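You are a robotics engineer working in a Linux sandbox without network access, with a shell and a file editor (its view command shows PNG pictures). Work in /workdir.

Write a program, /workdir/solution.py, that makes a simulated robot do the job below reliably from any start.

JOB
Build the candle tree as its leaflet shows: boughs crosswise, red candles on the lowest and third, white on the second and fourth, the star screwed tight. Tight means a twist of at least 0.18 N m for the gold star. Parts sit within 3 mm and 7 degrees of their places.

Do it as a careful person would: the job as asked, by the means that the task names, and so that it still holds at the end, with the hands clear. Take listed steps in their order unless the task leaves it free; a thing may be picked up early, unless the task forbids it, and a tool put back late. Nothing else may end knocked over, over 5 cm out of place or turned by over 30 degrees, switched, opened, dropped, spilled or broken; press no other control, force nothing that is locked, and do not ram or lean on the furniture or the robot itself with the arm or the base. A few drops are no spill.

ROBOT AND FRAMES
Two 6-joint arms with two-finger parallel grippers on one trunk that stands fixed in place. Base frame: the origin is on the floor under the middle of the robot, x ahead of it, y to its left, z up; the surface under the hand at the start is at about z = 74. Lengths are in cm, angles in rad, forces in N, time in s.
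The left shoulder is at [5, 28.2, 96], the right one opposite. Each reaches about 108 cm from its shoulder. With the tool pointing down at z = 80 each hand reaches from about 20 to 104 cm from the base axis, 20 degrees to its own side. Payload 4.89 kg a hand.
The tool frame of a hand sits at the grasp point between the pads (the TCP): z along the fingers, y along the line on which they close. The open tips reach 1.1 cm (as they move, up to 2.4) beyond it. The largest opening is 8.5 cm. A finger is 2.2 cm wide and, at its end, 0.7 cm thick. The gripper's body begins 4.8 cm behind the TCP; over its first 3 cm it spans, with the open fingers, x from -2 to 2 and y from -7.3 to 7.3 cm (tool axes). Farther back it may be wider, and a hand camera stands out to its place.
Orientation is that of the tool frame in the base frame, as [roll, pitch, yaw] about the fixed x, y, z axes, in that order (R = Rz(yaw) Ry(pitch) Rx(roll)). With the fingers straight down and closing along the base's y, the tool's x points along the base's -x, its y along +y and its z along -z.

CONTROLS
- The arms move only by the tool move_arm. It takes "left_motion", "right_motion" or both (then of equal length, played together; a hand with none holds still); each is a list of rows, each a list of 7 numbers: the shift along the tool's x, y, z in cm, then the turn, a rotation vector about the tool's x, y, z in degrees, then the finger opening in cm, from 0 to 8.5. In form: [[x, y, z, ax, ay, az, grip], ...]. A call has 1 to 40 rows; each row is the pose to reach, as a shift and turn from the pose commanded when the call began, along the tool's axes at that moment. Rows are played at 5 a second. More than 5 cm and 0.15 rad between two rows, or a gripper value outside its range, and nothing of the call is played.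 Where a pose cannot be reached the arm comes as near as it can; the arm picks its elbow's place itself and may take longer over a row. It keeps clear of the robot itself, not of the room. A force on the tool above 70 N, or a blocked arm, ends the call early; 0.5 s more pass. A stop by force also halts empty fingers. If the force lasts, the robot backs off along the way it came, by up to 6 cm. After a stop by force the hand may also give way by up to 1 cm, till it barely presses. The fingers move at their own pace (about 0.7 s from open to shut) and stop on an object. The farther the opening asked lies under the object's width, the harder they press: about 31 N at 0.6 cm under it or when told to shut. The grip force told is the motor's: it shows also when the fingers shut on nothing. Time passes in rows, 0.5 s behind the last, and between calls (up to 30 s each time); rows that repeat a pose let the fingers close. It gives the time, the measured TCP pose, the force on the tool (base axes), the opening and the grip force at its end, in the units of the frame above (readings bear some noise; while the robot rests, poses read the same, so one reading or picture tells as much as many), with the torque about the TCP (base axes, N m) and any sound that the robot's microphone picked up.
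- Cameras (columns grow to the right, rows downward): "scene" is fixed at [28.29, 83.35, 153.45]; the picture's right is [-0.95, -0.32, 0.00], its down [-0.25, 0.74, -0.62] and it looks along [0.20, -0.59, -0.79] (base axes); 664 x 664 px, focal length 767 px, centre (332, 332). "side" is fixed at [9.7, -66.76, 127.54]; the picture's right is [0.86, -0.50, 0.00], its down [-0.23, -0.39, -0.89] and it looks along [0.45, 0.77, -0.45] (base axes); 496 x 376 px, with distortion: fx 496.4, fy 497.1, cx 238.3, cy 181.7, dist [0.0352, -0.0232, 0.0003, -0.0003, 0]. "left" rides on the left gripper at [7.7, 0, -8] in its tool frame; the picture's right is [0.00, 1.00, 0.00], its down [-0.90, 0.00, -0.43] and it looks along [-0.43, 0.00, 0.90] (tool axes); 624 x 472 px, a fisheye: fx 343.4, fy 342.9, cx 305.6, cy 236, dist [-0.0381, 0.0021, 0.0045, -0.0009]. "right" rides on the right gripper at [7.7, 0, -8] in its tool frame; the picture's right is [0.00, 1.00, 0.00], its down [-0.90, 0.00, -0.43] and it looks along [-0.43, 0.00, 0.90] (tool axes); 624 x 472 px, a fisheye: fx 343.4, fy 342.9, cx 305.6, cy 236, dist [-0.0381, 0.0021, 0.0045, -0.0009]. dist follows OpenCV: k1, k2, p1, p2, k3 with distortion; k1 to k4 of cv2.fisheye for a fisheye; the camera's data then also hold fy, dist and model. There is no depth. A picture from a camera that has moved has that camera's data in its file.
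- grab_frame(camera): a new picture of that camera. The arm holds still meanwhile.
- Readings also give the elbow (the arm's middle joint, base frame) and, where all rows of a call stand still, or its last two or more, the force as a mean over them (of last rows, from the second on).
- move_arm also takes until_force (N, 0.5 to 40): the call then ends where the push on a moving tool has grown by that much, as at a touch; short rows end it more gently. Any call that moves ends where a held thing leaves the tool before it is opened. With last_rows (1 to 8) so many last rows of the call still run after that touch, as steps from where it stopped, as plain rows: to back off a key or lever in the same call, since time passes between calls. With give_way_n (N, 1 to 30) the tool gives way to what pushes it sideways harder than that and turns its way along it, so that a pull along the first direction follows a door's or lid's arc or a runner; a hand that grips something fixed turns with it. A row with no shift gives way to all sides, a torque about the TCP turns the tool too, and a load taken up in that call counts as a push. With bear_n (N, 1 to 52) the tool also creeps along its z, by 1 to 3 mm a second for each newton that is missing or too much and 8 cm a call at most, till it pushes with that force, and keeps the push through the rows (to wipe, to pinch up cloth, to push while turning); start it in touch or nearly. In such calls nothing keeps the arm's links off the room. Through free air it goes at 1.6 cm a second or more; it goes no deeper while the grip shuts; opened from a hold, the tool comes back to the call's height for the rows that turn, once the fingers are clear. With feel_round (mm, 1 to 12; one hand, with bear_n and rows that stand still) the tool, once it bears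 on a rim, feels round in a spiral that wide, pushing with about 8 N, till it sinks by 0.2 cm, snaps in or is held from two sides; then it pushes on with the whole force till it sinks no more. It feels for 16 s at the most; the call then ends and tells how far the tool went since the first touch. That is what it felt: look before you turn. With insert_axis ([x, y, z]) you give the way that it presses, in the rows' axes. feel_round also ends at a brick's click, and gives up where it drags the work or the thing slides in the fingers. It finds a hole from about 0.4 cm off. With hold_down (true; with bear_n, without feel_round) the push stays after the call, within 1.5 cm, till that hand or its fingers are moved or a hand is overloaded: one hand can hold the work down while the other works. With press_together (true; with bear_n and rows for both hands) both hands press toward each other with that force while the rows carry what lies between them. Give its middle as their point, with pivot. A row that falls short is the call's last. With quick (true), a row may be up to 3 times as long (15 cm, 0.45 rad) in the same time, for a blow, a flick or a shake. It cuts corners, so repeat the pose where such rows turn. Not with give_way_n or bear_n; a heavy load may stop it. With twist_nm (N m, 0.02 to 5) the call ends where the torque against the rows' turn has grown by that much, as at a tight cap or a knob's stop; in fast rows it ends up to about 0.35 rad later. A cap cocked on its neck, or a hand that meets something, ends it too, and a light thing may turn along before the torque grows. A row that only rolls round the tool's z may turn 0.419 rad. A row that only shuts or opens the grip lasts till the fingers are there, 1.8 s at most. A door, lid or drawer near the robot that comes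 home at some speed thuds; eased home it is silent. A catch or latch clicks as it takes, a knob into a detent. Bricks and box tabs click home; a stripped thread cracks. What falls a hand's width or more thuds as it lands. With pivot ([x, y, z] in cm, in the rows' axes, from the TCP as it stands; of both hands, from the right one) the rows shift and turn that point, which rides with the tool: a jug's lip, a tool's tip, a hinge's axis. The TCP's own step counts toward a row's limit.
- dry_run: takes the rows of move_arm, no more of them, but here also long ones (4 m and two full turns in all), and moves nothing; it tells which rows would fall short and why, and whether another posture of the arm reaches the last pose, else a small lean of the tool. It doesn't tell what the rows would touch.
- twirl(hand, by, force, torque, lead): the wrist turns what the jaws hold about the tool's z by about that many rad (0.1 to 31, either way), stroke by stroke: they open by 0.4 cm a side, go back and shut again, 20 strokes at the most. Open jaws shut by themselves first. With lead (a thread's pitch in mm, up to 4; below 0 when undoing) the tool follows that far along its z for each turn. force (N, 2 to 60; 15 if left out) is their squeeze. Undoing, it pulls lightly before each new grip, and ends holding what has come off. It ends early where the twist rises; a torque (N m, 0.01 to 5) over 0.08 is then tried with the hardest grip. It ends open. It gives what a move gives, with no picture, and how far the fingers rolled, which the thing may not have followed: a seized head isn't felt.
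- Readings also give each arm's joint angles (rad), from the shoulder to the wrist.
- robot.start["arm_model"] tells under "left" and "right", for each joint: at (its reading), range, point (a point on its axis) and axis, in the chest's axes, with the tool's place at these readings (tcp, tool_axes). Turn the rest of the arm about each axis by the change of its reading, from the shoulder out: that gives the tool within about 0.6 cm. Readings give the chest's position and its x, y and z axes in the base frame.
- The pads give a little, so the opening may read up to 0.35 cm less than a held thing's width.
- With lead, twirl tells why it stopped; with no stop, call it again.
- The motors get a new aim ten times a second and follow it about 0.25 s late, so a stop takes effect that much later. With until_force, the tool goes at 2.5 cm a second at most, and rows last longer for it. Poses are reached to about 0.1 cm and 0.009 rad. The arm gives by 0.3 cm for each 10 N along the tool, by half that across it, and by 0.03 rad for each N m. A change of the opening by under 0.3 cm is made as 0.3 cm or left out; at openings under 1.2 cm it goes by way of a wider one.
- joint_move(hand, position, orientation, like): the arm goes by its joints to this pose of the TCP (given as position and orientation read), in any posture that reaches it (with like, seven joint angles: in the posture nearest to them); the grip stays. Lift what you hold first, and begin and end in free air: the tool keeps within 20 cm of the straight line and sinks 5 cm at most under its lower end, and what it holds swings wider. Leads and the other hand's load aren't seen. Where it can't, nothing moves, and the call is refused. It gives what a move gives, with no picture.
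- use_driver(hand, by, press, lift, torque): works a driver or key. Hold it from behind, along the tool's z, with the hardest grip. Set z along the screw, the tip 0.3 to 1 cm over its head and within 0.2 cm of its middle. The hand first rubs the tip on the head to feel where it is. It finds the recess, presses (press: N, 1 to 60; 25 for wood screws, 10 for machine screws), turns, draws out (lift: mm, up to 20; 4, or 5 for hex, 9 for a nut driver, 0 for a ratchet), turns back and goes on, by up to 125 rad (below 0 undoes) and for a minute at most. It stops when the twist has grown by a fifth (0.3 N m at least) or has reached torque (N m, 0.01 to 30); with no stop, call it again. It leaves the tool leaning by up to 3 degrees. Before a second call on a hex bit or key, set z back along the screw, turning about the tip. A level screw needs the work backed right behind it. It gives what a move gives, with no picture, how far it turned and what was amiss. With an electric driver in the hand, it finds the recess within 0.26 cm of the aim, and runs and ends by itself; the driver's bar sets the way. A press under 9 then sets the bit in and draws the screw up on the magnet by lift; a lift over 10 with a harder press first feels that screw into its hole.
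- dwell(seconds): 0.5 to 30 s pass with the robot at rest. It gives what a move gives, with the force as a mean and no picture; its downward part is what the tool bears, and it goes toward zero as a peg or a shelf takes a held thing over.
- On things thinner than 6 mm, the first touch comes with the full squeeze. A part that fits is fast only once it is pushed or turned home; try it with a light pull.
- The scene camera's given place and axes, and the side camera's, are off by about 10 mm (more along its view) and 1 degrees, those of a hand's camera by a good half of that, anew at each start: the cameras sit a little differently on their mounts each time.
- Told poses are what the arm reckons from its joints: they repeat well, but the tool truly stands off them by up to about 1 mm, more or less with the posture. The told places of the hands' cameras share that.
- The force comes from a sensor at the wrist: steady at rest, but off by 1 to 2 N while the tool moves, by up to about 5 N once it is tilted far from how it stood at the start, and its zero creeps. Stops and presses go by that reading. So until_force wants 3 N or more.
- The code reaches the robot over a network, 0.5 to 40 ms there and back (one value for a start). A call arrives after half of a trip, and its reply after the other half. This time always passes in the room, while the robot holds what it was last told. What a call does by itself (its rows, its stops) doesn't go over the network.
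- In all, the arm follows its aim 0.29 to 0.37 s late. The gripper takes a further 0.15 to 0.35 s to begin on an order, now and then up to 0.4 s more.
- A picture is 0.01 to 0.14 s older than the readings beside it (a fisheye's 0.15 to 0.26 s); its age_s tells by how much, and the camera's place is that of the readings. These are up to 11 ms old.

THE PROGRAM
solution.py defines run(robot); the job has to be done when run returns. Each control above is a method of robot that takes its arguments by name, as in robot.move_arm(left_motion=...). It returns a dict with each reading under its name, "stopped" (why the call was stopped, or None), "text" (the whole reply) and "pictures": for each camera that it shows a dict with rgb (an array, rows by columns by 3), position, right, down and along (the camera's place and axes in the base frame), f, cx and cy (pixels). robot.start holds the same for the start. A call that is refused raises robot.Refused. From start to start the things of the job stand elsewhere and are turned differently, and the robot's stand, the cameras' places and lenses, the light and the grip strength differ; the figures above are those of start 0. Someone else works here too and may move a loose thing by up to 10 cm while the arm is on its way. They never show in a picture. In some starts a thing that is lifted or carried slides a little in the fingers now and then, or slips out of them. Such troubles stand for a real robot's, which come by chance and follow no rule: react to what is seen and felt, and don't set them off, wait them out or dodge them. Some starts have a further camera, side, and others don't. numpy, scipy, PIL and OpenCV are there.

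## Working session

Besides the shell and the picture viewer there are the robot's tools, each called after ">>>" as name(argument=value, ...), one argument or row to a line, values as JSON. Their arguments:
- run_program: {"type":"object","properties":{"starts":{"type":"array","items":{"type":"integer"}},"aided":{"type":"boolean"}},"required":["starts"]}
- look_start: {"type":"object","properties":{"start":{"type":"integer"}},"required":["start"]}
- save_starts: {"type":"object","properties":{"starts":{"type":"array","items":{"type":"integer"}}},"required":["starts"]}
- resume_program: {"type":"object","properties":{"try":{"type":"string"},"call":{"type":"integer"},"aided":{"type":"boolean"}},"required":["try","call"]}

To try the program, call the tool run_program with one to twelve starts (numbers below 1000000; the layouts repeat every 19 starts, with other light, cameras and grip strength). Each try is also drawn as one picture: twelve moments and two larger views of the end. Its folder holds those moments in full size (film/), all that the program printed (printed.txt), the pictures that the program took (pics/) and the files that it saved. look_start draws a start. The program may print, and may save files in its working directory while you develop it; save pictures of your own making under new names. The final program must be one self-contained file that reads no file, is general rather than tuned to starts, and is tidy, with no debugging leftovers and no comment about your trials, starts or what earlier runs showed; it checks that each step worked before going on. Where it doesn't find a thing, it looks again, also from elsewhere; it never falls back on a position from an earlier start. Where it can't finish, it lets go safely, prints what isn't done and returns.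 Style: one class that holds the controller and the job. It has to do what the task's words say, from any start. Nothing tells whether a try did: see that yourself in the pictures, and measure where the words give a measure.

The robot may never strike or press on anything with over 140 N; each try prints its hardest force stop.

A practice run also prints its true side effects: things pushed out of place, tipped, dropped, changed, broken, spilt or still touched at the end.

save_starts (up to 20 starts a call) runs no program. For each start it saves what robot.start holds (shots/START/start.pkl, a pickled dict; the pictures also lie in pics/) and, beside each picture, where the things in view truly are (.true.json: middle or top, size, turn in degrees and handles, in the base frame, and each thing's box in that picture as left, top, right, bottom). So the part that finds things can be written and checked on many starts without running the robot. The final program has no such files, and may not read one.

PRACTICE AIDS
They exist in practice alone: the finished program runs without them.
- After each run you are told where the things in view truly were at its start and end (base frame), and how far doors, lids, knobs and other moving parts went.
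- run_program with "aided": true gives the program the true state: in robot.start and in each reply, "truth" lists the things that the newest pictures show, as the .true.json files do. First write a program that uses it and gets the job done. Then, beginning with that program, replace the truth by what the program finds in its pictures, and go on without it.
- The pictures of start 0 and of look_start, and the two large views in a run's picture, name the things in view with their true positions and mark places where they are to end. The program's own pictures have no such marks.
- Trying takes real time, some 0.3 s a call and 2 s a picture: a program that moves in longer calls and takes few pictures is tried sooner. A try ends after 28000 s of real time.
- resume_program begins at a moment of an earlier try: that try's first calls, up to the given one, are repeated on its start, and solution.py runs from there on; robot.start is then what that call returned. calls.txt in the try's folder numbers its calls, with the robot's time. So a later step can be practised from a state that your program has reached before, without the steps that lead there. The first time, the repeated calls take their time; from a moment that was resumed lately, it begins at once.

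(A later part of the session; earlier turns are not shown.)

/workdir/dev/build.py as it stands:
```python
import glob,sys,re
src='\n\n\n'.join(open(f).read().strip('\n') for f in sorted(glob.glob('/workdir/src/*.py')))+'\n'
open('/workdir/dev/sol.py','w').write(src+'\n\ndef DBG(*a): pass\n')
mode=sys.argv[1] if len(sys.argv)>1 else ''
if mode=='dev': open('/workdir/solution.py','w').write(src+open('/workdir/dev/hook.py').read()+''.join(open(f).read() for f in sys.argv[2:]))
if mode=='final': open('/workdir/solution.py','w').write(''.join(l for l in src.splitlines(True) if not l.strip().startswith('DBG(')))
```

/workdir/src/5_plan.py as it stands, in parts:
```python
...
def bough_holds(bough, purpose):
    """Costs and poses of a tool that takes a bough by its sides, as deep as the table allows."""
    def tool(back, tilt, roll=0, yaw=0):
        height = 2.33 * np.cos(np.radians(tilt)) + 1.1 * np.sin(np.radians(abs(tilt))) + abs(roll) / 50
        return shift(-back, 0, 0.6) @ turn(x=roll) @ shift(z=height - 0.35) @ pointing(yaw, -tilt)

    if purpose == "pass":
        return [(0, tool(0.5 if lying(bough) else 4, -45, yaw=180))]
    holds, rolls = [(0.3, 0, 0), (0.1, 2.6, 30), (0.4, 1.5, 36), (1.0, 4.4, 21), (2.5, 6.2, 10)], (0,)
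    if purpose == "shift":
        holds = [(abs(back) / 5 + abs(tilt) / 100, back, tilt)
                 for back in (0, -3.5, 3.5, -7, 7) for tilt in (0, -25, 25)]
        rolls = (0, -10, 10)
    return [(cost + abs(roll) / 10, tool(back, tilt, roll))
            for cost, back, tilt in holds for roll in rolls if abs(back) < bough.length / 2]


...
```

```bash
cd /workdir && sed -n 1,118p src/5_plan.py && sed -n 156,330p src/5_plan.py && cat dev/sim.py | head -80; cat dev/ALL
```

```text
# ---------------------------------------------------------------- reach, clearance and grasps

MARGINS = (0.0, 0.25, 0.5, 0.75, 1.25, 2.0, 3.0)
LINK_RADIUS = 7.0
BODY = np.vstack([box_points((6.2, -1.7, -11.5), (9.9, 1.7, -8.2), 0.6),
                  box_points((2, -1.5, -12), (7, 1.5, -9.5), 0.8), box_points((-5.6, -2.2, -12), (-2, 2.2, -8.4), 0.6),
                  circle(2.8, -8.3), *(circle(4.0, z) for z in np.arange(-19, -8, 1.0))])
HAND_EXTREMES = np.array([CAMERA + (1, 0, -2), (0, 5, -6), (0, -5, -6), (0, 0, 0), (-4, 0, -10), (0, 0, -15)])
PARKED = {hand: shift(37, 6 + 57 * SIDE[hand], 38) @ pointing() for hand in HANDS}


def arm_geometry(model, chest):
    """The lengths and offsets of an arm, from the robot's own model of it.

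    `neighbour` is to hold the other, parked arm; `barred` collects places of the wrist that proved out of reach."""
    points, side = np.array(model["point"]), np.array(model["axis"][1])
    lateral = (points - points[0]) @ side
    flat = points - np.outer(lateral, side)
    return Record(base=apply(chest, points[0]), neighbour=np.full((1, 3), 1e3), barred=[],
                  upper_offset=lateral[1], forearm_offset=lateral[3], wrist_offset=lateral[5],
                  upper=norm(flat[3] - flat[1]), fore=norm(flat[4] - flat[3]),
                  link=abs((points[6] - points[5]) @ model["axis"][5]),
                  hand=(model["tcp"] - points[5]) @ model["tool_axes"][2])


def posture(arm, tool):
    """How an arm stands, elbow up, for a pose of its tool, and how awkward that is (infinite if impossible)."""
    axis = tool[:3, 2]
    wrist = tool[:3, 3] - arm.hand * axis
    radius = max(norm((wrist - arm.base)[:2]), 15.0)
    heading = bearing(wrist - arm.base) - np.degrees(np.arcsin(arm.wrist_offset / radius))
    ahead, side, up = turn(z=heading)[:3, :3].T
    link = unit(np.cross(axis, side))
    knuckle = wrist - arm.link * link
    out, rise = (knuckle - arm.base) @ ahead, (knuckle - arm.base) @ up
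    stretch = np.hypot(out, rise)
    roll = np.degrees(np.arctan2(np.cross(link, tool[:3, 0]) @ axis, -link @ tool[:3, 0]))
    slope = np.arctan2(rise, out) + np.arccos(np.clip(
        (stretch ** 2 + arm.upper ** 2 - arm.fore ** 2) / (2 * stretch * arm.upper), -1, 1))
    elbow = arm.base + arm.forearm_offset * side + arm.upper * (np.cos(slope) * ahead + np.sin(slope) * up)
    joints = [wrist + 5 * axis, wrist, knuckle, knuckle + (arm.forearm_offset - arm.wrist_offset) * side, elbow]
    links = np.linspace(joints[:-1], joints[1:], 5).reshape(-1, 3)
    berth = min(cdist(links, arm.neighbour).min() - 13, cdist(apply(tool, HAND_EXTREMES), arm.neighbour).min() - 11)
    spare = min((stretch - 18) / 10, (arm.upper + arm.fore - 1.5 - stretch) / 6, (169 - abs(roll)) / 10,
                (0.9 - abs(axis @ side)) / 0.1, berth / 3, *(norm(wrist - place) - 1.5 for place in arm.barred))
    return Record(twist=heading + roll, strain=np.inf if spare < 0 or out < 10 else max(0.0, 1 - spare),
                  links=links, elbow=elbow, side=side)


def upper_arm(arm, tool):
    """Points along an arm's upper link and in the joint housings at its ends."""
    stance = posture(arm, tool)
    offset = arm.upper_offset * stance.side
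    ends = np.array([arm.base, stance.elbow - arm.forearm_offset * stance.side]) + offset
    return np.vstack([np.linspace(*ends, 12), ends + np.outer((2, 6), unit(offset))])


def raised(arm, tool, height):
    """The tool's pose raised to a height, or as far as the arm reaches."""
    poses = (at_height(tool, z) for z in np.arange(height, tool[2, 3], -2))
    return next((pose for pose in poses if posture(arm, pose).strain < np.inf), tool)


def between(arm, start, goal, step, step_angle):
    """Poses on the way from one to another. The tool rolls the way round that the wrist allows."""
    ends = []
    for pose in (start, goal):
        swing = unit(np.cross((0, 0, -1), pose[:3, 2])) * (180 - lean(pose))
        twist, near = bearing(-(turn(*-swing) @ pose)[:, 0]), posture(arm, pose).twist
        ends.append(np.r_[pose[:3, 3], swing, near + wrap(twist - near)])
    change = ends[1] - ends[0]
    count = int(max(norm(change[:3]) / step, (norm(change[3:6]) + abs(change[6])) / step_angle)) + 1
    return [motion(state[:6]) @ pointing(state[6]) for state in np.linspace(*ends, count + 1)[1:]]


def trace(arm, stops, step, step_angle):
    """Poses on the way from the first stop through all the others."""
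    return [pose for start, goal in zip(stops, stops[1:]) for pose in between(arm, start, goal, step, step_angle)]


@functools.lru_cache(maxsize=None)
def hand_points(width):
    """Points on the fingers, and on the rest of the hand."""
    boxes = finger_boxes(width)
    return (np.vstack([box_points(*box, 0.4) for box in boxes[:4]]),
            np.vstack([box_points(*box, 0.7) for box in boxes[4:]] + [BODY]))


def obstacle_maps(clutter, parts):
    """Plan maps of the height of all things, widened by each of the margins and by an arm's thickness."""
    heights = np.maximum(clutter, top_map(parts))
    maps = [cv2.dilate(heights, disc(margin)) for margin in MARGINS]
    return np.stack(maps + [cv2.dilate(maps[-1], disc(LINK_RADIUS - MARGINS[-1]))], -1)


def gap(maps, points, headroom):
    """The widest margin that the points keep from all things; below zero if they touch one."""
    clear = (points[:, 2:] - maps[cells(points)][:, :-1]).min(0) > 0.05 + headroom * np.array(MARGINS)
    return MARGINS[clear.sum() - 1] if clear[0] else -1.0


def hazard(arm, tool, width, maps):
    """Cost of a pose of the tool: zero in the open, infinite if it is out of reach or touches something."""
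    stance = posture(arm, tool)
    if stance.strain == np.inf:
        return np.inf
    fingers, rest = (apply(tool, points) for points in hand_points(round(width, 1)))
    if (fingers[:, 2].min() < 0.08 or rest[:, 2].min() < 1
            or (stance.links[:, 2] - LINK_RADIUS < np.maximum(maps[cells(stance.links)][:, -1], 0)).any()):
        return np.inf
    finger_gap, rest_gap = gap(maps, fingers, 0), gap(maps, rest, 0.6)
    if finger_gap < 0 or rest_gap < 0.5:
        return np.inf
    return stance.strain + 0.6 / (0.25 + min(finger_gap, 1.25)) - 0.4 + 1.5 / rest_gap - 0.5


def twins(part):
    """Changes of pose that leave a part looking the same."""
    elif part.kind == "stand":
        width, ways = 1.2, [(z / 10, shift(z=z) @ pointing(0, -40) @ shift(z=-1.2)) for z in (6, 9, 12)]
    elif purpose != "mount" and lying(part):
        width, *hold = (2.7, 0.5, 83.3, 1.4) if part.kind == "star" else (1.3, 1.1, 90, 1.95)
        ways = from_the_side(*hold)
    elif part.kind == "candle":
        width, ways = 1.3, [(abs(tilt) / 20, shift(z=4.1) @ pointing(0, tilt) @ shift(z=-1.3)) for tilt in (0, -22, 22)]
    else:
        width, ways = 1.0, [(0, shift(z=5.5) @ pointing(90))]
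    return [Record(cost=cost + extra, tool=tool, width=width, opening=width + room)
            for cost, tool in ways for room, extra in ((1.6, 0), (0.8, 0.5))]


def grasp_options(arm, pose, grasp, maps, changes):
    """A part's twin poses at which this grasp is possible, cheapest first, as (cost, pose)."""
    options = []
    for change in changes:
        tool = pose @ change @ grasp.tool
        if lean(tool) > 118 and abs(tool[2, 1]) < 0.3:
            cost = hazard(arm, tool, grasp.opening, maps)
            if cost < np.inf:
                cost += min(max(posture(arm, at_height(tool, z)).strain for z in (tool[2, 3] + 4, STUD_TOP + 8)), 3)
                options.append((cost + abs(bearing(-tool[:, 0])) / 600 + 3 * abs(tool[2, 1]), pose @ change))
    return sorted(options, key=lambda option: option[0])
"""offline planning simulator: sim.py [n perturbations] folders"""
from common import *
import sol,glob,multiprocessing as mp,traceback
cv2.setNumThreads(1)
sol.fit=lambda part,pose,*a,**k: Record(pose=pose,score=1.0,marks=1.0)
sol.measure_loose=sol.fit
sol.nearest_views=lambda v,*a: v
LOG=[]
def dbg(tag,*a):
    if tag=='aside': LOG.append(f'aside {a[0]} {a[1][:2]}')
    if tag=='plan' and a[2] and a[2][1]>8: LOG.append(f'cost {a[0]} {a[2][1]}')
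sol.DBG=dbg; sol.print=lambda s,*a: 'is built' in s or LOG.append(s.replace('Trying again: ','!'))
class Sim(TreeBuilder):
    target=None; closing=None; tw=0; nrows=0
    def pose(s,h): return s.aim[h] if hasattr(s,'aim') else TreeBuilder.pose(s,h)
    def width(s,h): return 8 if not hasattr(s,'opening') else s.held[h].width if s.held[h] else s.closing if s.opening[h]==0 and s.closing else s.opening[h]
    def twist(s,h): return 0 if s.opening[h]==0 else 1
    def prepare(s):
        for h in HANDS: s.aim[h]=shift(37,6+57*SIDE[h],38)@pointing(); s.opening[h]=0
        return True
    def look(s,h): return Record(tool=s.aim[h])
    def take_stock(s,v): pass
    def measure_post(s): s.post_measured=True
    def reachable(s,h,*g): return all(posture(s.arms[h],t).strain<np.inf for t in g)
    def take_hold(s,plan): s.target=plan.part; TreeBuilder.take_hold(s,plan)
    def close(s,h,p,g): s.closing=g.width; TreeBuilder.close(s,h,p,g); s.closing=None
    def tighten(s,star):
        s.closing=1; s.target=s.tree[-1]
        try: return TreeBuilder.tighten(s,star)
        finally: s.closing=None
    def move(s,h,*goals,opening=None,step=4.0,step_angle=7.5,free=False,**o):
        if opening is not None: s.opening[h]=opening
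        held=s.held[h]; key=tuple(id(p.pose) for p in s.things(s.target)); P=trace(s.arms[h],(s.aim[h],*goals),step,step_angle); s.nrows+=len(P)
        H=np.maximum(s.clutter,top_map(s.things(s.target)))
        H2=np.maximum(s.clutter,top_map(s.things(s.target,s.stand)))
        for t in P:
            s.aim[h]=t
            if posture(s.arms[h],t).strain==np.inf: LOG.append(f'OUT {h} {s.target and s.target.name} {t[:3,3].round()} {[x.name for x in traceback.extract_stack()[-3:-1]]}')
            pts=apply(t,np.vstack(hand_points(round(s.width(h),1))))
            if (pts[:,2]<H[cells(pts)]-0.1).any() and not (s.target.kind=='star' and apart(t,s.stand.pose)<1): LOG.append(f'HIT {h} {s.target.name}')
            if held:
                pts=apply(t@held.inner,held.part.skin)
                if (pts[:,2]<H2[cells(pts)]-1.5).any(): LOG.append(f'LOADHIT {held.part.name}')
                if 'until_force' in o and step<=0.1:
                    z=0 if apart(t@held.inner,s.stand.pose)>1 else held.part.seat[2,3]
                    if pts[:,2].min()<=z+0.05: return False
        return True
def one(a):
    name,seed=a; LOG.clear(); t0=time.process_time()
    J=job_from(name+'/snap0.pkl'); J.__class__=Sim
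    tr=[t for t in json.load(open(glob.glob(f"/workdir/shots/{int(name.split('start')[1])%19}/**/*scene*.true.json",recursive=True)[0]))['things'] if 'stand' in t['name']][0]
    J.stand.pose=shift(*J.stand.pose[:3,3])@turn(z=tr['yaw']); what=''
    if seed<0: J.clutter=cv2.dilate(J.clutter,disc(-seed*0.25))
    elif seed:
        rng=np.random.default_rng(seed*100+int(name.split('start')[1]))
        P=[J.stand] if seed%2 else [p for p in J.loose if p.kind!='candle' and p.pose is not None]; p=P[rng.integers(len(P))]
        H=J.maps(p)[...,2]; ok=cv2.morphologyEx(np.uint8(J.relief>=0),cv2.MORPH_CLOSE,disc(1))
        for _ in range(200):
            a=rng.uniform(0,6.28); d=rng.uniform(3,10)*np.array([np.cos(a),np.sin(a)]); q=shift(*d)@shift(*p.pose[:2,3])@turn(z=rng.uniform(-30,30))@shift(*-p.pose[:2,3])@p.pose; c=cells(apply(q,p.skin))
            if H[c].max()<0 and ok[c].all(): p.pose=q; what=f'{p.name}->{q[:2,3]}'; break
    try: J.run()
    except Exception as e: LOG.append('FAIL '+(str(e) if type(e) is RuntimeError else traceback.format_exc()))
    return f"{name} s{seed} {what} n={len(J.tree)-1} rows {J.nrows} cpu {time.process_time()-t0:.0f}: "+'; '.join(dict.fromkeys(LOG))
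if __name__=='__main__':
    seeds=eval(sys.argv[1])
    with mp.Pool(2) as p:
        for r in p.imap(one,[(n,s) for n in sys.argv[2:] for s in seeds]): print(r,flush=True)
011_start0 012_start1 015_start2 015_start3 017_start4 016_start5 019_start6 019_start7 019_start8 016_start9 019_start10 017_start11 019_start12 019_start13 023_start33 017_start15 017_start16 023_start17 023_start37
```

```bash
cd /workdir && sed -i 's/holds, rolls = \[(0.3, 0, 0), (0.1, 2.6, 30), (0.4, 1.5, 36), (1.0, 4.4, 21), (2.5, 6.2, 10)\], (0,)/holds, rolls = [(0.1, 2.6, 30), (0.4, 1.5, 36), (1.0, 4.4, 21), (1.3, 0, 0), (2.5, 6.2, 10)], (0,)/' src/5_plan.py && grep -n "holds, rolls" src/5_plan.py && python dev/build.py dev && cd dev && (time OMP_NUM_THREADS=1 python sim.py "[0]" $(cat ALL)) 2>&1 | cut -c1-260
```

```text
131:    holds, rolls = [(0.1, 2.6, 30), (0.4, 1.5, 36), (1.0, 4.4, 21), (1.3, 0, 0), (2.5, 6.2, 10)], (0,)
011_start0 s0  n=19 rows 2762 cpu 34: aside star [ 53. -20.]
012_start1 s0  n=19 rows 3101 cpu 34: aside bead [38. -8.]; aside star [74. -8.]
015_start2 s0  n=19 rows 2961 cpu 31: aside 14 cm bough [65. 46.]; aside bead [38. -2.]; OUT left 18 cm bough [48. 39.  6.] ['take_hold', 'descend']; OUT left 18 cm bough [48. 39.  5.] ['take_hold', 'descend']; OUT left 18 cm bough [48. 39.  6.] ['fetch', 'pic
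015_start3 s0  n=19 rows 2780 cpu 25: aside 18 cm bough [41. 34.]
017_start4 s0  n=19 rows 2914 cpu 38: aside 18 cm bough [50. 46.]; aside stand [54.81 20.35]
016_start5 s0  n=19 rows 2964 cpu 31: aside 10 cm bough [59. 49.]
019_start6 s0  n=19 rows 3030 cpu 36: aside 10 cm bough [29. 40.]; aside 18 cm bough [56. 49.]
019_start7 s0  n=19 rows 3006 cpu 37: aside bead [32. -5.]; aside 14 cm bough [35. 49.]
019_start8 s0  n=19 rows 2978 cpu 27: aside 18 cm bough [65. 52.]
016_start9 s0  n=19 rows 2655 cpu 26: 
019_start10 s0  n=19 rows 3180 cpu 32: aside 26 cm bough [ 71. -11.]; aside bead [56. 16.]; aside 18 cm bough [44. 52.]; aside 18 cm bough [56. 52.]
017_start11 s0  n=19 rows 2852 cpu 39: aside stand [61.56 13.39]
019_start12 s0  n=19 rows 2966 cpu 33: aside 14 cm bough [77. 43.]; aside 14 cm bough [65. 43.]
019_start13 s0  n=19 rows 2774 cpu 32: 
023_start33 s0  n=19 rows 2866 cpu 34: aside 10 cm bough [41. 46.]
017_start15 s0  n=19 rows 3077 cpu 25: aside 18 cm bough [56. 55.]
017_start16 s0  n=19 rows 3101 cpu 34: aside 18 cm bough [77. 40.]; aside bead [ 44. -11.]; aside 14 cm bough [35. -8.]
023_start17 s0  n=19 rows 2871 cpu 39: aside stand [54.67  8.11]; aside bead [35. -2.]
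023_start37 s0  n=19 rows 2982 cpu 38: aside bead [ 47. -11.]; aside bead [53. 31.]; aside 14 cm bough [56. 46.]

real	5m45.535s
user	10m23.798s
sys	0m2.044s
```

```bash
cd /workdir/dev && OMP_NUM_THREADS=1 python sim.py "[0]" 015_start2; cd .. && cp src/5_plan.py /tmp/5_plan_new.py && cp src_bak_052/5_plan.py src/5_plan.py && python dev/build.py dev && cd dev && OMP_NUM_THREADS=1 python sim.py "[0]" 015_start2 019_start12; cd .. && cp /tmp/5_plan_new.py src/5_plan.py && diff -r src src_bak_052
```

```text
015_start2 s0  n=19 rows 2961 cpu 30: aside 14 cm bough [65. 46.]; aside bead [38. -2.]; OUT left 18 cm bough [48. 39.  6.] ['take_hold', 'descend']; OUT left 18 cm bough [48. 39.  5.] ['take_hold', 'descend']; OUT left 18 cm bough [48. 39.  6.] ['fetch', 'pick']
015_start2 s0  n=19 rows 2961 cpu 27: aside 14 cm bough [65. 46.]; aside bead [38. -2.]; OUT left 18 cm bough [48. 39.  6.] ['take_hold', 'descend']; OUT left 18 cm bough [48. 39.  5.] ['take_hold', 'descend']; OUT left 18 cm bough [48. 39.  6.] ['fetch', 'pick']
019_start12 s0  n=19 rows 2966 cpu 28: aside 14 cm bough [77. 43.]; aside 14 cm bough [65. 43.]
diff -r src/5_plan.py src_bak_052/5_plan.py
131c131
<     holds, rolls = [(0.1, 2.6, 30), (0.4, 1.5, 36), (1.0, 4.4, 21), (1.3, 0, 0), (2.5, 6.2, 10)], (0,)
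---
>     holds, rolls = [(0.3, 0, 0), (0.1, 2.6, 30), (0.4, 1.5, 36), (1.0, 4.4, 21), (2.5, 6.2, 10)], (0,)
```

```bash
cd /workdir && python dev/build.py final && python /tmp/unused.py; awk 'length>120' solution.py; grep -n "DBG\|open(\|pickle\|truth" solution.py; wc -l solution.py; grep -n "^class \|^def run\|^import\|^from" solution.py; sed -n 1,40p solution.py; cp solution.py dev/final_054.py
```

```text
unused def __init__
attrs never read set()
1909 solution.py
6:import functools
7:import itertools
8:from types import SimpleNamespace as Record
10:import cv2
11:import numpy as np
12:from numpy.linalg import inv, norm
13:from scipy import ndimage
14:from scipy.optimize import least_squares
15:from scipy.spatial import ConvexHull
16:from scipy.spatial.distance import cdist
17:from scipy.spatial.transform import Rotation
937:class TreeBuilder:
1908:def run(robot):
"""Builds the candle tree.

Lengths are in cm, angles in degrees and poses are 4 x 4 matrices. Places are in the robot's base
frame, except that heights count from the table's top.
"""
import functools
import itertools
from types import SimpleNamespace as Record

import cv2
import numpy as np
from numpy.linalg import inv, norm
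from scipy import ndimage
from scipy.optimize import least_squares
from scipy.spatial import ConvexHull
from scipy.spatial.distance import cdist
from scipy.spatial.transform import Rotation

HANDS = ("left", "right")
OTHER = {"left": "right", "right": "left"}
SIDE = {"left": 1, "right": -1}
TABLE = 74.0  # above the floor, until it has been measured
AREA = (20.0, 100.0, -65.0, 85.0)  # x and y limits of the region that is searched
CELL = 0.25  # of plan maps
PLAN = (int((AREA[1] - AREA[0]) / CELL), int((AREA[3] - AREA[2]) / CELL))
CAMERA = np.array([7.7, 0.0, -8.0])  # in the tool frame


# ---------------------------------------------------------------- geometry

def shift(x=0.0, y=0.0, z=0.0):
    pose = np.eye(4)
    pose[:3, 3] = x, y, z
    return pose


def motion(vector):
    """Pose from a shift and a rotation vector."""
    pose = shift(*vector[:3])
    pose[:3, :3] = cv2.Rodrigues(np.radians(np.asarray(vector[3:], float)))[0]
```

>>> run_program(
  starts=[98,99,100,101,102,103,104,105,106,107],
)

```text
start 98: the program ran to its end; ended at 1280 s after 754 calls; force stops 0; side effects: none; picture: runs/054_start98/film.png
truly, at the start (base frame, cm): red tree stand middle [51.3, 13.0, 85.5], turned 138.0 degrees; longest green bough middle [54.8, 39.1, 74.6], turned 1.0 degrees; red candle middle [58.6, -10.2, 77.3], turned 90.0 degrees; red candle middle [63.1, -14.7, 77.3], turned 90.0 degrees; wooden bead middle [34.4, 24.4, 75.2], turned 115.0 degrees; long green bough middle [47.9, 50.9, 74.6], turned -1.0 degrees; white candle middle [58.6, -19.2, 77.3], turned 90.0 degrees; white candle middle [63.1, -23.7, 77.3], turned 90.0 degrees; wooden bead middle [50.2, -24.1, 75.2], turned -123.0 degrees; middle green bough middle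 [49.2, 26.1, 74.6], turned -1.0 degrees; red candle middle [58.6, -23.7, 77.3], turned 90.0 degrees; red candle middle [63.1, -10.2, 77.3], turned 90.0 degrees; wooden bead middle [44.9, -26.7, 75.2], turned 2.0 degrees; short green bough middle [52.2, 45.1, 74.6], turned 0.0 degrees; white candle middle [58.6, -14.7, 77.3], turned 90.0 degrees; white candle middle [63.1, -19.2, 77.3], turned 90.0 degrees
truly, at the end (base frame, cm): red tree stand middle [51.3, 13.0, 85.5], turned 138.0 degrees; longest green bough middle [51.3, 13.0, 77.8], turned 49.0 degrees; red candle middle [56.3, 18.5, 87.6], turned 152.0 degrees; red candle middle [46.3, 7.5, 87.6], turned 91.0 degrees; wooden bead middle [51.3, 13.0, 83.3], turned 75.0 degrees; long green bough middle [51.3, 13.0, 81.5], turned 138.0 degrees; white candle middle [58.4, 6.8, 83.9], turned 139.0 degrees; white candle middle [44.3, 19.3, 83.9], turned 48.0 degrees; wooden bead middle [51.3, 13.0, 90.7], turned -17.0 degrees; middle green bough middle [51.3, 13.0, 85.2], turned -132.0 degrees; red candle middle [43.8, 4.4, 80.2], turned 5.0 degrees; red candle middle [58.7, 21.6, 80.2], turned 4.0 degrees; wooden bead middle [51.3, 13.0, 87.0], turned 35.0 degrees; short green bough middle [51.3, 13.0, 88.9], turned -43.0 degrees; white candle middle [55.2, 9.3, 91.3], turned 77.0 degrees; white candle middle [47.3, 16.6, 91.3], turned 92.0 degrees
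The candle tree is built and its star is tight.

start 99: the program ran to its end; ended at 1335 s after 799 calls; force stops 0; side effects: none; picture: runs/054_start99/film.png
truly, at the start (base frame, cm): red tree stand middle [55.8, 18.1, 85.5], turned -95.0 degrees; longest green bough middle [64.6, 55.4, 74.6], turned -3.0 degrees; red candle middle [55.0, 5.9, 77.3], turned 69.0 degrees; red candle middle [57.7, 0.1, 77.3], turned 69.0 degrees; wooden bead middle [38.6, 4.7, 75.2], turned -167.0 degrees; long green bough middle [43.7, 63.3, 74.6], turned 6.0 degrees; white candle middle [51.9, -2.5, 77.3], turned 69.0 degrees; white candle middle [54.5, -8.3, 77.3], turned 69.0 degrees; wooden bead middle [59.2, -14.8, 75.2], turned -31.0 degrees; middle green bough middle [57.1, 36.4, 74.6], turned 79.0 degrees; red candle middle [50.3, -6.7, 77.3], turned 69.0 degrees; red candle middle [59.2, 4.4, 77.3], turned 69.0 degrees; wooden bead middle [49.0, 35.0, 75.2], turned -145.0 degrees; short green bough middle [64.6, 41.0, 74.6], turned 98.0 degrees; white candle middle [53.4, 1.7, 77.3], turned 69.0 degrees; white candle middle [56.1, -4.1, 77.3], turned 69.0 degrees
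truly, at the end (base frame, cm): red tree stand middle [54.8, 20.4, 85.5], turned -94.0 degrees; longest green bough middle [54.8, 20.4, 77.8], turned -3.0 degrees; red candle middle [43.4, 21.1, 80.2], turned 138.0 degrees; red candle middle [47.4, 21.0, 87.6], turned 84.0 degrees; wooden bead middle [54.9, 20.4, 90.7], turned -128.0 degrees; long green bough middle [54.8, 20.4, 81.5], turned -94.0 degrees; white candle middle [55.3, 25.8, 91.3], turned 129.0 degrees; white candle middle [55.5, 29.8, 83.9], turned 84.0 degrees; wooden bead middle [54.8, 20.4, 94.4], turned 50.0 degrees; middle green bough middle [54.8, 20.4, 85.2], turned 176.0 degrees; red candle middle [62.1, 19.9, 87.6], turned 83.0 degrees; red candle middle [66.2, 19.7, 80.2], turned 68.0 degrees; wooden bead middle [54.8, 20.5, 79.6], turned -165.0 degrees; short green bough middle [54.8, 20.4, 88.9], turned -95.0 degrees; white candle middle [54.2, 11.1, 83.9], turned 113.0 degrees; white candle middle [54.4, 15.0, 91.3], turned 130.0 degrees
The candle tree is built and its star is tight.

start 100: the program ran to its end; ended at 1296 s after 773 calls; force stops 0; side effects: none; picture: runs/054_start100/film.png
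truly, at the start (base frame, cm): red tree stand middle [45.3, 25.1, 85.5], turned 123.0 degrees; longest green bough middle [38.8, 49.8, 74.6], turned 1.0 degrees; red candle middle [48.9, 2.3, 77.3], turned 92.0 degrees; red candle middle [53.6, -2.1, 77.3], turned 92.0 degrees; wooden bead middle [32.8, 12.2, 75.2], turned -166.0 degrees; long green bough middle [44.6, 61.7, 74.6], turned -5.0 degrees; white candle middle [49.2, -6.7, 77.3], turned 92.0 degrees; white candle middle [53.9, -11.0, 77.3], turned 92.0 degrees; wooden bead middle [30.3, -18.5, 75.2], turned 61.0 degrees; middle green bough middle [39.9, 43.7, 74.6], turned 9.0 degrees; red candle middle [49.4, -11.2, 77.3], turned 92.0 degrees; red candle middle [53.4, 2.4, 77.3], turned 92.0 degrees; wooden bead middle [49.4, -23.4, 75.2], turned -108.0 degrees; short green bough middle [38.8, 55.1, 74.6], turned -5.0 degrees; white candle middle [49.1, -2.2, 77.3], turned 92.0 degrees; white candle middle [53.7, -6.6, 77.3], turned 92.0 degrees
truly, at the end (base frame, cm): red tree stand middle [45.3, 25.1, 85.5], turned 123.0 degrees; longest green bough middle [45.3, 25.0, 77.8], turned -56.0 degrees; red candle middle [49.4, 18.9, 87.6], turned 94.0 degrees; red candle middle [41.2, 31.3, 87.6], turned 124.0 degrees; wooden bead middle [45.2, 25.1, 83.3], turned -178.0 degrees; long green bough middle [45.3, 25.1, 81.5], turned -147.0 degrees; white candle middle [40.9, 22.0, 91.3], turned 98.0 degrees; white candle middle [37.5, 19.9, 83.9], turned 79.0 degrees; wooden bead middle [45.3, 25.1, 94.4], turned -100.0 degrees; middle green bough middle [45.3, 25.1, 85.2], turned -56.0 degrees; red candle middle [51.7, 15.6, 80.2], turned 80.0 degrees; red candle middle [38.9, 34.5, 80.2], turned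 169.0 degrees; wooden bead middle [45.2, 25.1, 87.0], turned 47.0 degrees; short green bough middle [45.3, 25.1, 88.9], turned -145.0 degrees; white candle middle [53.2, 30.2, 83.9], turned 124.0 degrees; white candle middle [49.7, 28.1, 91.3], turned 99.0 degrees
The candle tree is built and its star is tight.

start 101: the program ran to its end; ended at 1542 s after 915 calls; force stops 0; side effects: none; picture: runs/054_start101/film.png
truly, at the start (base frame, cm): red tree stand middle [42.1, 16.9, 85.5], turned 85.0 degrees; longest green bough middle [38.0, 48.8, 74.6], turned -3.0 degrees; red candle middle [47.8, 1.9, 77.3], turned 93.0 degrees; red candle middle [52.5, -2.4, 77.3], turned 93.0 degrees; wooden bead middle [32.1, 30.1, 75.2], turned 103.0 degrees; long green bough middle [35.2, 61.6, 74.6], turned 0.0 degrees; white candle middle [48.3, -7.1, 77.3], turned 93.0 degrees; white candle middle [53.0, -11.4, 77.3], turned 93.0 degrees; wooden bead middle [31.0, -3.9, 75.2], turned 135.0 degrees; middle green bough middle [46.1, 40.3, 74.6], turned 4.0 degrees; red candle middle [48.5, -11.6, 77.3], turned 93.0 degrees; red candle middle [52.3, 2.1, 77.3], turned 93.0 degrees; wooden bead middle [37.2, -16.5, 75.2], turned -39.0 degrees; short green bough middle [41.8, 55.7, 74.6], turned -10.0 degrees; white candle middle [48.0, -2.6, 77.3], turned 93.0 degrees; white candle middle [52.7, -6.9, 77.3], turned 93.0 degrees
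truly, at the end (base frame, cm): red tree stand middle [42.1, 16.9, 85.5], turned 85.0 degrees; longest green bough middle [42.2, 16.9, 77.8], turned -94.0 degrees; red candle middle [41.3, 5.5, 80.2], turned 90.0 degrees; red candle middle [41.4, 9.5, 87.6], turned 76.0 degrees; wooden bead middle [42.1, 16.9, 83.3], turned -50.0 degrees; long green bough middle [42.2, 16.9, 81.5], turned 175.0 degrees; white candle middle [36.7, 17.4, 91.3], turned 121.0 degrees; white candle middle [51.6, 16.1, 83.9], turned 176.0 degrees; wooden bead middle [42.2, 16.9, 87.0], turned 174.0 degrees; middle green bough middle [42.1, 16.9, 85.2], turned 85.0 degrees; red candle middle [42.9, 24.3, 87.6], turned -135.0 degrees; red candle middle [43.0, 28.3, 80.2], turned 132.0 degrees; wooden bead middle [42.2, 16.9, 90.7], turned 122.0 degrees; short green bough middle [42.1, 16.9, 88.9], turned 175.0 degrees; white candle middle [32.8, 17.7, 83.9], turned 179.0 degrees; white candle middle [47.5, 16.4, 91.3], turned 119.0 degrees
Trying again: the 26 cm bough is not where it was.
Trying again: the 22 cm bough slipped out of the fingers.
Trying again: the 18 cm bough slipped out of the fingers.
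Trying again: the 18 cm bough slipped out of the fingers.
The candle tree is built and its star is tight.

start 102: the program ran to its end; ended at 1339 s after 790 calls; force stops 0; side effects: none; picture: runs/054_start102/film.png
truly, at the start (base frame, cm): red tree stand middle [45.1, 16.5, 85.5], turned -88.0 degrees; longest green bough middle [46.5, 46.0, 74.6], turned 10.0 degrees; red candle middle [54.9, -4.7, 77.3], turned 88.0 degrees; red candle middle [59.3, -9.3, 77.3], turned 88.0 degrees; wooden bead middle [53.6, -25.3, 75.2], turned 105.0 degrees; long green bough middle [52.8, 53.8, 74.6], turned 5.0 degrees; white candle middle [54.7, -13.7, 77.3], turned 88.0 degrees; white candle middle [59.0, -18.3, 77.3], turned 88.0 degrees; wooden bead middle [43.0, 3.8, 75.2], turned 45.0 degrees; middle green bough middle [46.0, 38.3, 74.6], turned -3.0 degrees; red candle middle [54.5, -18.2, 77.3], turned 88.0 degrees; red candle middle [59.4, -4.8, 77.3], turned 88.0 degrees; wooden bead middle [40.7, -7.8, 75.2], turned 97.0 degrees; short green bough middle [36.4, 29.8, 74.6], turned -149.0 degrees; white candle middle [54.8, -9.2, 77.3], turned 88.0 degrees; white candle middle [59.2, -13.8, 77.3], turned 88.0 degrees
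truly, at the end (base frame, cm): red tree stand middle [45.1, 16.5, 85.5], turned -88.0 degrees; longest green bough middle [45.1, 16.5, 77.8], turned 93.0 degrees; red candle middle [44.6, 27.9, 80.2], turned 47.0 degrees; red candle middle [44.8, 23.9, 87.6], turned 2.0 degrees; wooden bead middle [45.1, 16.4, 94.4], turned 46.0 degrees; long green bough middle [45.1, 16.5, 81.5], turned -178.0 degrees; white candle middle [54.5, 16.8, 83.9], turned 91.0 degrees; white candle middle [35.7, 16.2, 83.9], turned 46.0 degrees; wooden bead middle [45.0, 16.5, 87.0], turned 138.0 degrees; middle green bough middle [45.1, 16.5, 85.2], turned 92.0 degrees; red candle middle [45.6, 5.2, 80.2], turned 137.0 degrees; red candle middle [45.3, 9.0, 87.6], turned 30.0 degrees; wooden bead middle [45.1, 16.5, 83.3], turned 100.0 degrees; short green bough middle [45.0, 16.5, 88.9], turned 1.0 degrees; white candle middle [50.4, 16.6, 91.3], turned 58.0 degrees; white candle middle [39.6, 16.4, 91.3], turned 105.0 degrees
The candle tree is built and its star is tight.

start 103: the program ran to its end; ended at 1404 s after 817 calls; force stops 0; side effects: none; picture: runs/054_start103/film.png
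truly, at the start (base frame, cm): red tree stand middle [52.6, 24.0, 85.5], turned -152.0 degrees; longest green bough middle [45.6, 44.0, 74.6], turned 1.0 degrees; red candle middle [49.2, -4.1, 77.3], turned 106.0 degrees; red candle middle [54.7, -7.2, 77.3], turned 106.0 degrees; wooden bead middle [40.0, 15.8, 75.2], turned 144.0 degrees; long green bough middle [48.2, 57.3, 74.6], turned 3.0 degrees; white candle middle [51.6, -12.7, 77.3], turned 106.0 degrees; white candle middle [57.2, -15.8, 77.3], turned 106.0 degrees; wooden bead middle [56.9, 5.6, 75.2], turned -178.0 degrees; middle green bough middle [37.7, 37.0, 74.6], turned 6.0 degrees; red candle middle [52.9, -17.1, 77.3], turned 106.0 degrees; red candle middle [53.5, -2.8, 77.3], turned 106.0 degrees; wooden bead middle [32.5, -22.1, 75.2], turned 153.0 degrees; short green bough middle [45.8, 50.2, 74.6], turned -11.0 degrees; white candle middle [50.4, -8.4, 77.3], turned 106.0 degrees; white candle middle [56.0, -11.5, 77.3], turned 106.0 degrees
truly, at the end (base frame, cm): red tree stand middle [49.2, 19.4, 85.5], turned -153.0 degrees; longest green bough middle [49.2, 19.4, 77.8], turned -152.0 degrees; red candle middle [42.6, 16.1, 87.6], turned 89.0 degrees; red candle middle [55.8, 22.8, 87.6], turned 133.0 degrees; wooden bead middle [49.3, 19.5, 83.3], turned 170.0 degrees; long green bough middle [49.2, 19.4, 81.5], turned 117.0 degrees; white candle middle [53.6, 11.1, 83.9], turned 133.0 degrees; white candle middle [46.8, 24.2, 91.3], turned 146.0 degrees; wooden bead middle [49.2, 19.4, 90.7], turned 131.0 degrees; middle green bough middle [49.2, 19.4, 85.2], turned -153.0 degrees; red candle middle [39.1, 14.1, 80.2], turned 73.0 degrees; red candle middle [59.2, 24.7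, 80.2], turned 88.0 degrees; wooden bead middle [49.2, 19.4, 87.0], turned -138.0 degrees; short green bough middle [49.2, 19.4, 88.9], turned 117.0 degrees; white candle middle [44.9, 27.8, 83.9], turned 118.0 degrees; white candle middle [51.6, 14.6, 91.3], turned 73.0 degrees
Trying again: the stand is not where it was.
The candle tree is built and its star is tight.

start 104: the program ran to its end; ended at 2908 s after 2112 calls; force stops 0; side effects: none; picture: runs/054_start104/film.png
truly, at the start (base frame, cm): red tree stand middle [61.2, 23.1, 85.5], turned 152.0 degrees; longest green bough middle [55.6, 44.9, 74.6], turned 2.0 degrees; red candle middle [59.4, -3.1, 77.3], turned 63.0 degrees; red candle middle [61.3, -9.2, 77.3], turned 63.0 degrees; wooden bead middle [44.3, 2.0, 75.2], turned -176.0 degrees; long green bough middle [63.0, 56.1, 74.6], turned 3.0 degrees; white candle middle [55.3, -11.1, 77.3], turned 63.0 degrees; white candle middle [57.2, -17.2, 77.3], turned 63.0 degrees; wooden bead middle [48.5, 12.5, 75.2], turned -58.0 degrees; middle green bough middle [49.0, 37.0, 74.6], turned -11.0 degrees; red candle middle [53.2, -15.1, 77.3], turned 63.0 degrees; red candle middle [63.4, -5.1, 77.3], turned 63.0 degrees; wooden bead middle [51.5, -27.0, 75.2], turned -158.0 degrees; short green bough middle [57.1, 50.7, 74.6], turned -1.0 degrees; white candle middle [57.3, -7.1, 77.3], turned 63.0 degrees; white candle middle [59.3, -13.2, 77.3], turned 63.0 degrees
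truly, at the end (base frame, cm): red tree stand middle [61.2, 23.1, 85.5], turned 152.0 degrees; longest green bough middle [61.2, 23.1, 77.8], turned -29.0 degrees; red candle middle [59.4, -3.1, 77.3], turned 63.0 degrees; red candle middle [51.3, 28.7, 80.2], turned -164.0 degrees; wooden bead middle [44.3, 2.0, 75.2], turned -176.0 degrees; long green bough middle [61.2, 23.1, 81.5], turned 62.0 degrees; white candle middle [55.3, -11.1, 77.3], turned 63.0 degrees; white candle middle [56.7, 14.8, 83.9], turned 63.0 degrees; wooden bead middle [61.2, 23.1, 83.3], turned -56.0 degrees; middle green bough middle [56.3, 25.9, 86.5], turned -29.0 degrees; red candle middle [53.2, -15.1, 77.3], turned 63.0 degrees; red candle middle [71.1, 17.6, 80.2], turned 81.0 degrees; wooden bead middle [51.5, -27.0, 75.2], turned -158.0 degrees; short green bough middle [57.1, 50.7, 74.6], turned -1.0 degrees; white candle middle [65.6, 31.4, 83.9], turned 51.0 degrees; white candle middle [59.3, -13.2, 77.3], turned 63.0 degrees
Trying again: the 18 cm bough is not where it was.
Trying again: no 18 cm bough was found.
Trying again: no 18 cm bough was found.
Trying again: no 18 cm bough was found.
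Trying again: no 18 cm bough was found.
Trying again: no 18 cm bough was found.
Trying again: no 18 cm bough was found.
Trying again: no 18 cm bough was found.
Trying again: no 18 cm bough was found.
Trying again: no 18 cm bough was found.
Trying again: no 18 cm bough was found.
Trying again: no 18 cm bough was found.
The job is not done: no 18 cm bough was found.
Not on the tree: 18 cm bough, 14 cm bough, 10 cm bough, star, white candle, red candle, white candle, red candle, bead, bead, bead

start 105: the program ran to its end; ended at 1449 s after 849 calls; force stops 0; side effects: none; picture: runs/054_start105/film.png
truly, at the start (base frame, cm): red tree stand middle [38.8, 27.1, 85.5], turned 178.0 degrees; longest green bough middle [57.3, 54.7, 74.6], turned -4.0 degrees; red candle middle [51.6, 2.9, 77.3], turned 73.0 degrees; red candle middle [54.6, -2.7, 77.3], turned 73.0 degrees; wooden bead middle [49.8, 23.3, 75.2], turned -102.0 degrees; long green bough middle [42.6, 67.3, 74.6], turned 2.0 degrees; white candle middle [49.0, -5.7, 77.3], turned 73.0 degrees; white candle middle [52.0, -11.3, 77.3], turned 73.0 degrees; wooden bead middle [39.7, 15.1, 75.2], turned 147.0 degrees; middle green bough middle [38.8, 41.7, 74.6], turned 24.0 degrees; red candle middle [47.7, -10.0, 77.3], turned 73.0 degrees; red candle middle [55.9, 1.6, 77.3], turned 73.0 degrees; wooden bead middle [61.2, -17.7, 75.2], turned 5.0 degrees; short green bough middle [48.1, 62.2, 74.6], turned -1.0 degrees; white candle middle [50.3, -1.4, 77.3], turned 73.0 degrees; white candle middle [53.3, -7.0, 77.3], turned 73.0 degrees
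truly, at the end (base frame, cm): red tree stand middle [38.8, 27.1, 85.5], turned 178.0 degrees; longest green bough middle [38.8, 27.1, 77.8], turned -2.0 degrees; red candle middle [50.1, 26.7, 80.2], turned 131.0 degrees; red candle middle [31.3, 27.6, 87.6], turned 85.0 degrees; wooden bead middle [38.8, 27.1, 90.7], turned -88.0 degrees; long green bough middle [38.8, 27.1, 81.5], turned 88.0 degrees; white candle middle [39.1, 32.5, 91.3], turned 144.0 degrees; white candle middle [38.4, 17.7, 83.9], turned 86.0 degrees; wooden bead middle [38.8, 27.2, 79.6], turned -4.0 degrees; middle green bough middle [38.8, 27.1, 85.2], turned -4.0 degrees; red candle middle [46.2, 26.6, 87.6], turned 85.0 degrees; red candle middle [27.3, 27.5, 80.2], turned -20.0 degrees; wooden bead middle [38.8, 27.1, 87.0], turned -152.0 degrees; short green bough middle [38.8, 27.1, 88.9], turned 87.0 degrees; white candle middle [39.2, 36.5, 83.9], turned 42.0 degrees; white candle middle [38.4, 21.7, 91.3], turned 161.0 degrees
Trying again: the 14 cm bough slipped out of the fingers.
The candle tree is built and its star is tight.

start 106: the program ran to its end; ended at 1326 s after 787 calls; force stops 0; side effects: none; picture: runs/054_start106/film.png
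truly, at the start (base frame, cm): red tree stand middle [63.8, 12.4, 85.5], turned 167.0 degrees; longest green bough middle [60.9, 49.9, 74.6], turned 2.0 degrees; red candle middle [63.2, 0.8, 77.3], turned 90.0 degrees; red candle middle [67.7, -3.7, 77.3], turned 90.0 degrees; wooden bead middle [51.4, 25.3, 75.2], turned 94.0 degrees; long green bough middle [57.6, 61.0, 74.6], turned -1.0 degrees; white candle middle [63.2, -8.2, 77.3], turned 90.0 degrees; white candle middle [67.7, -12.7, 77.3], turned 90.0 degrees; wooden bead middle [51.9, -3.2, 75.2], turned 141.0 degrees; middle green bough middle [54.9, 44.2, 74.6], turned -2.0 degrees; red candle middle [63.2, -12.7, 77.3], turned 90.0 degrees; red candle middle [67.7, 0.8, 77.3], turned 90.0 degrees; wooden bead middle [40.9, 9.5, 75.2], turned 104.0 degrees; short green bough middle [50.5, 55.8, 74.6], turned 1.0 degrees; white candle middle [63.2, -3.7, 77.3], turned 90.0 degrees; white candle middle [67.7, -8.2, 77.3], turned 90.0 degrees
truly, at the end (base frame, cm): red tree stand middle [54.7, 15.3, 85.5], turned 166.0 degrees; longest green bough middle [54.7, 15.2, 77.8], turned -104.0 degrees; red candle middle [57.5, 26.3, 80.2], turned 32.0 degrees; red candle middle [56.6, 22.4, 87.6], turned 74.0 degrees; wooden bead middle [54.7, 15.2, 83.3], turned -143.0 degrees; long green bough middle [54.7, 15.3, 81.5], turned 167.0 degrees; white candle middle [63.8, 13.2, 83.9], turned -148.0 degrees; white candle middle [49.5, 16.6, 91.3], turned 166.0 degrees; wooden bead middle [54.7, 15.3, 90.7], turned -164.0 degrees; middle green bough middle [54.8, 15.2, 85.2], turned 76.0 degrees; red candle middle [52.9, 8.1, 87.6], turned 120.0 degrees; red candle middle [52.0, 4.2, 80.2], turned 32.0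 degrees; wooden bead middle [54.8, 15.3, 87.0], turned 90.0 degrees; short green bough middle [54.8, 15.3, 88.9], turned 166.0 degrees; white candle middle [45.6, 17.4, 83.9], turned 122.0 degrees; white candle middle [60.0, 14.0, 91.3], turned 105.0 degrees
Trying again: the stand is not where it was.
The candle tree is built and its star is tight.

start 107: the program ran to its end; ended at 1393 s after 828 calls; force stops 0; side effects: none; picture: runs/054_start107/film.png
truly, at the start (base frame, cm): red tree stand middle [51.6, 13.7, 85.5], turned 58.0 degrees; longest green bough middle [57.3, 44.6, 74.6], turned 174.0 degrees; red candle middle [57.1, -12.8, 77.3], turned 93.0 degrees; red candle middle [61.8, -17.1, 77.3], turned 93.0 degrees; wooden bead middle [50.2, -12.8, 75.2], turned -9.0 degrees; long green bough middle [52.8, 51.5, 74.6], turned -4.0 degrees; white candle middle [57.6, -21.8, 77.3], turned 93.0 degrees; white candle middle [62.3, -26.1, 77.3], turned 93.0 degrees; wooden bead middle [62.2, 1.2, 75.2], turned -20.0 degrees; middle green bough middle [50.1, 32.9, 74.6], turned -38.0 degrees; red candle middle [57.8, -26.3, 77.3], turned 93.0 degrees; red candle middle [61.6, -12.6, 77.3], turned 93.0 degrees; wooden bead middle [49.6, 1.1, 75.2], turned 38.0 degrees; short green bough middle [64.8, 28.1, 74.6], turned -90.0 degrees; white candle middle [57.3, -17.3, 77.3], turned 93.0 degrees; white candle middle [62.1, -21.6, 77.3], turned 93.0 degrees
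truly, at the end (base frame, cm): red tree stand middle [51.6, 13.6, 85.5], turned 58.0 degrees; longest green bough middle [51.6, 13.7, 77.8], turned 148.0 degrees; red candle middle [57.8, 9.7, 87.6], turned 149.0 degrees; red candle middle [61.2, 7.5, 80.2], turned -166.0 degrees; wooden bead middle [51.6, 13.6, 87.0], turned 8.0 degrees; long green bough middle [51.5, 13.6, 81.5], turned -122.0 degrees; white candle middle [48.7, 9.0, 91.3], turned 164.0 degrees; white candle middle [46.5, 5.7, 83.9], turned 104.0 degrees; wooden bead middle [51.6, 13.6, 83.3], turned -64.0 degrees; middle green bough middle [51.6, 13.6, 85.2], turned -32.0 degrees; red candle middle [41.9, 19.8, 80.2], turned 103.0 degrees; red candle middle [45.3, 17.6, 87.6], turned 107.0 degrees; wooden bead middle [51.5, 13.6, 79.6], turned 7.0 degrees; short green bough middle [51.6, 13.6, 88.9], turned 58.0 degrees; white candle middle [54.5, 18.2, 91.3], turned 121.0 degrees; white candle middle [56.5, 21.6, 83.9], turned 107.0 degrees
Trying again: the star slipped out of the fingers.
The candle tree is built and its star is tight.
```

View /workdir/runs/054_start104/film.png

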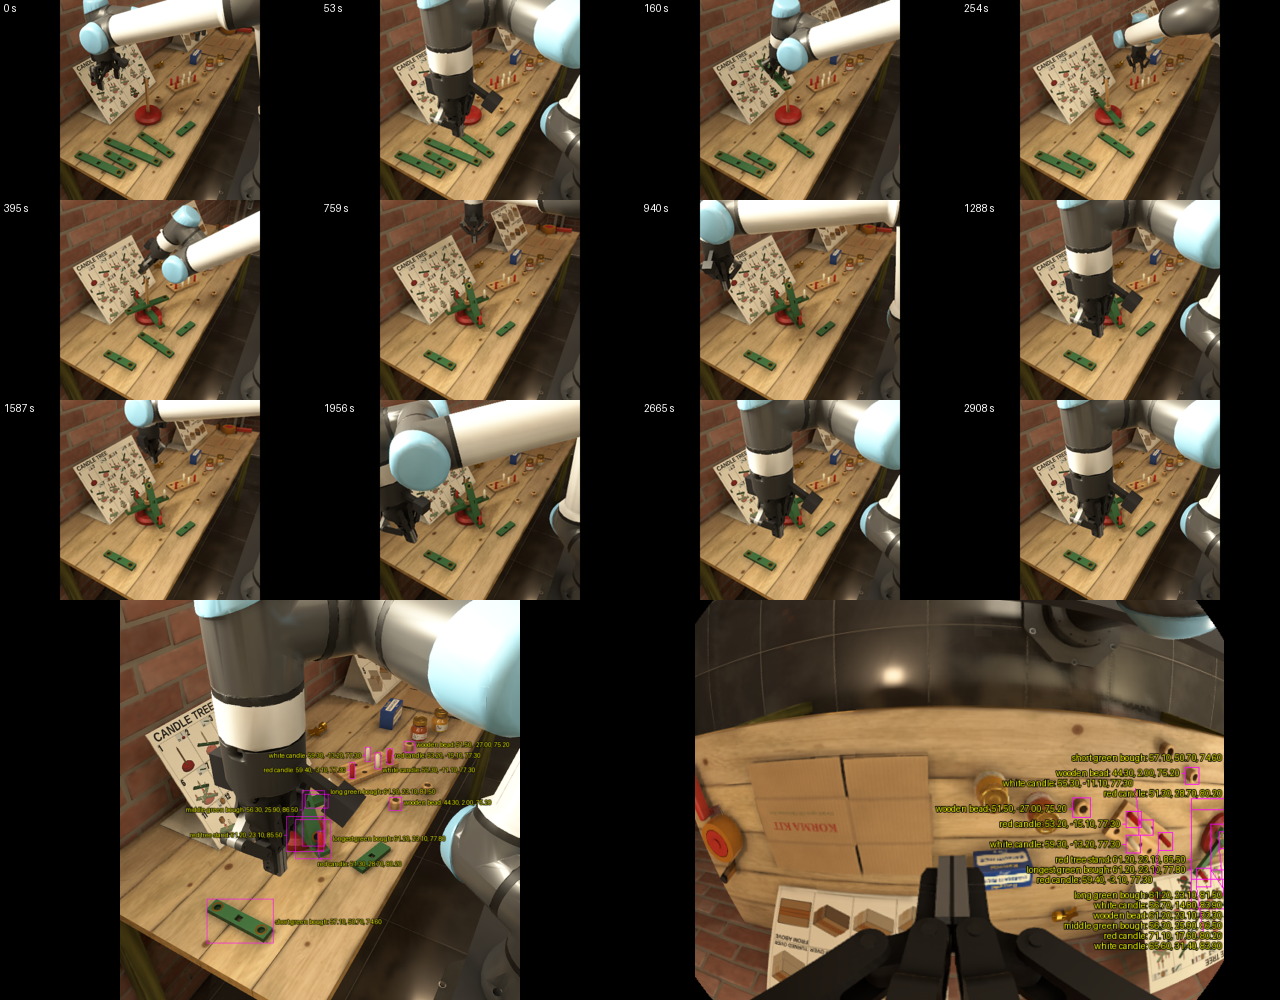

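```bash
cd /workdir && ls runs/054_start104 runs/054_start104/film; ls runs/054_start104/pics | wc -l; cat dev/picsof.py; head -5 runs/054_start104/calls.txt; grep -n "bear_n\|feel_round" runs/054_start104/calls.txt | cut -c1-200 | tail -20
```

```text
runs/054_start104:
calls.txt
film
film.png
pics
printed.txt
solution.py

runs/054_start104/film:
00_0s.png
01_53s.png
02_160s.png
03_254s.png
04_395s.png
05_759s.png
06_940s.png
07_1288s.png
08_1587s.png
09_1956s.png
10_2665s.png
11_2908s.png
1298
import sys,glob,cv2,numpy as np,os
run,a,b=sys.argv[1],int(sys.argv[2]),int(sys.argv[3])
d='/workdir/runs/'+run
calls=[int(l.split()[0]) for l in open(d+'/calls.txt') if 'grab_frame' in l]
pics=sorted([p for p in glob.glob(d+'/pics/*.png') if not os.path.basename(p).startswith('000')],key=lambda p:int(os.path.basename(p).split('_')[0]))
print(len(calls),len(pics))
ims=[]
for c,p in zip(calls,pics):
    if a<=c<=b:
        im=cv2.imread(p); cv2.putText(im,f'c{c} {os.path.basename(p)}',(10,25),0,0.8,(0,255,255),2); ims.append(im)
n=int(sys.argv[4]) if len(sys.argv)>4 else 3
while len(ims)%n: ims.append(ims[0]*0)
cv2.imwrite('/tmp/m.png',np.vstack([np.hstack(ims[i:i+n]) for i in range(0,len(ims),n)]))
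1 1.3 s move_arm
2 2.5 s move_arm
3 5.3 s move_arm
4 8.0 s move_arm
5 9.0 s dwell
```

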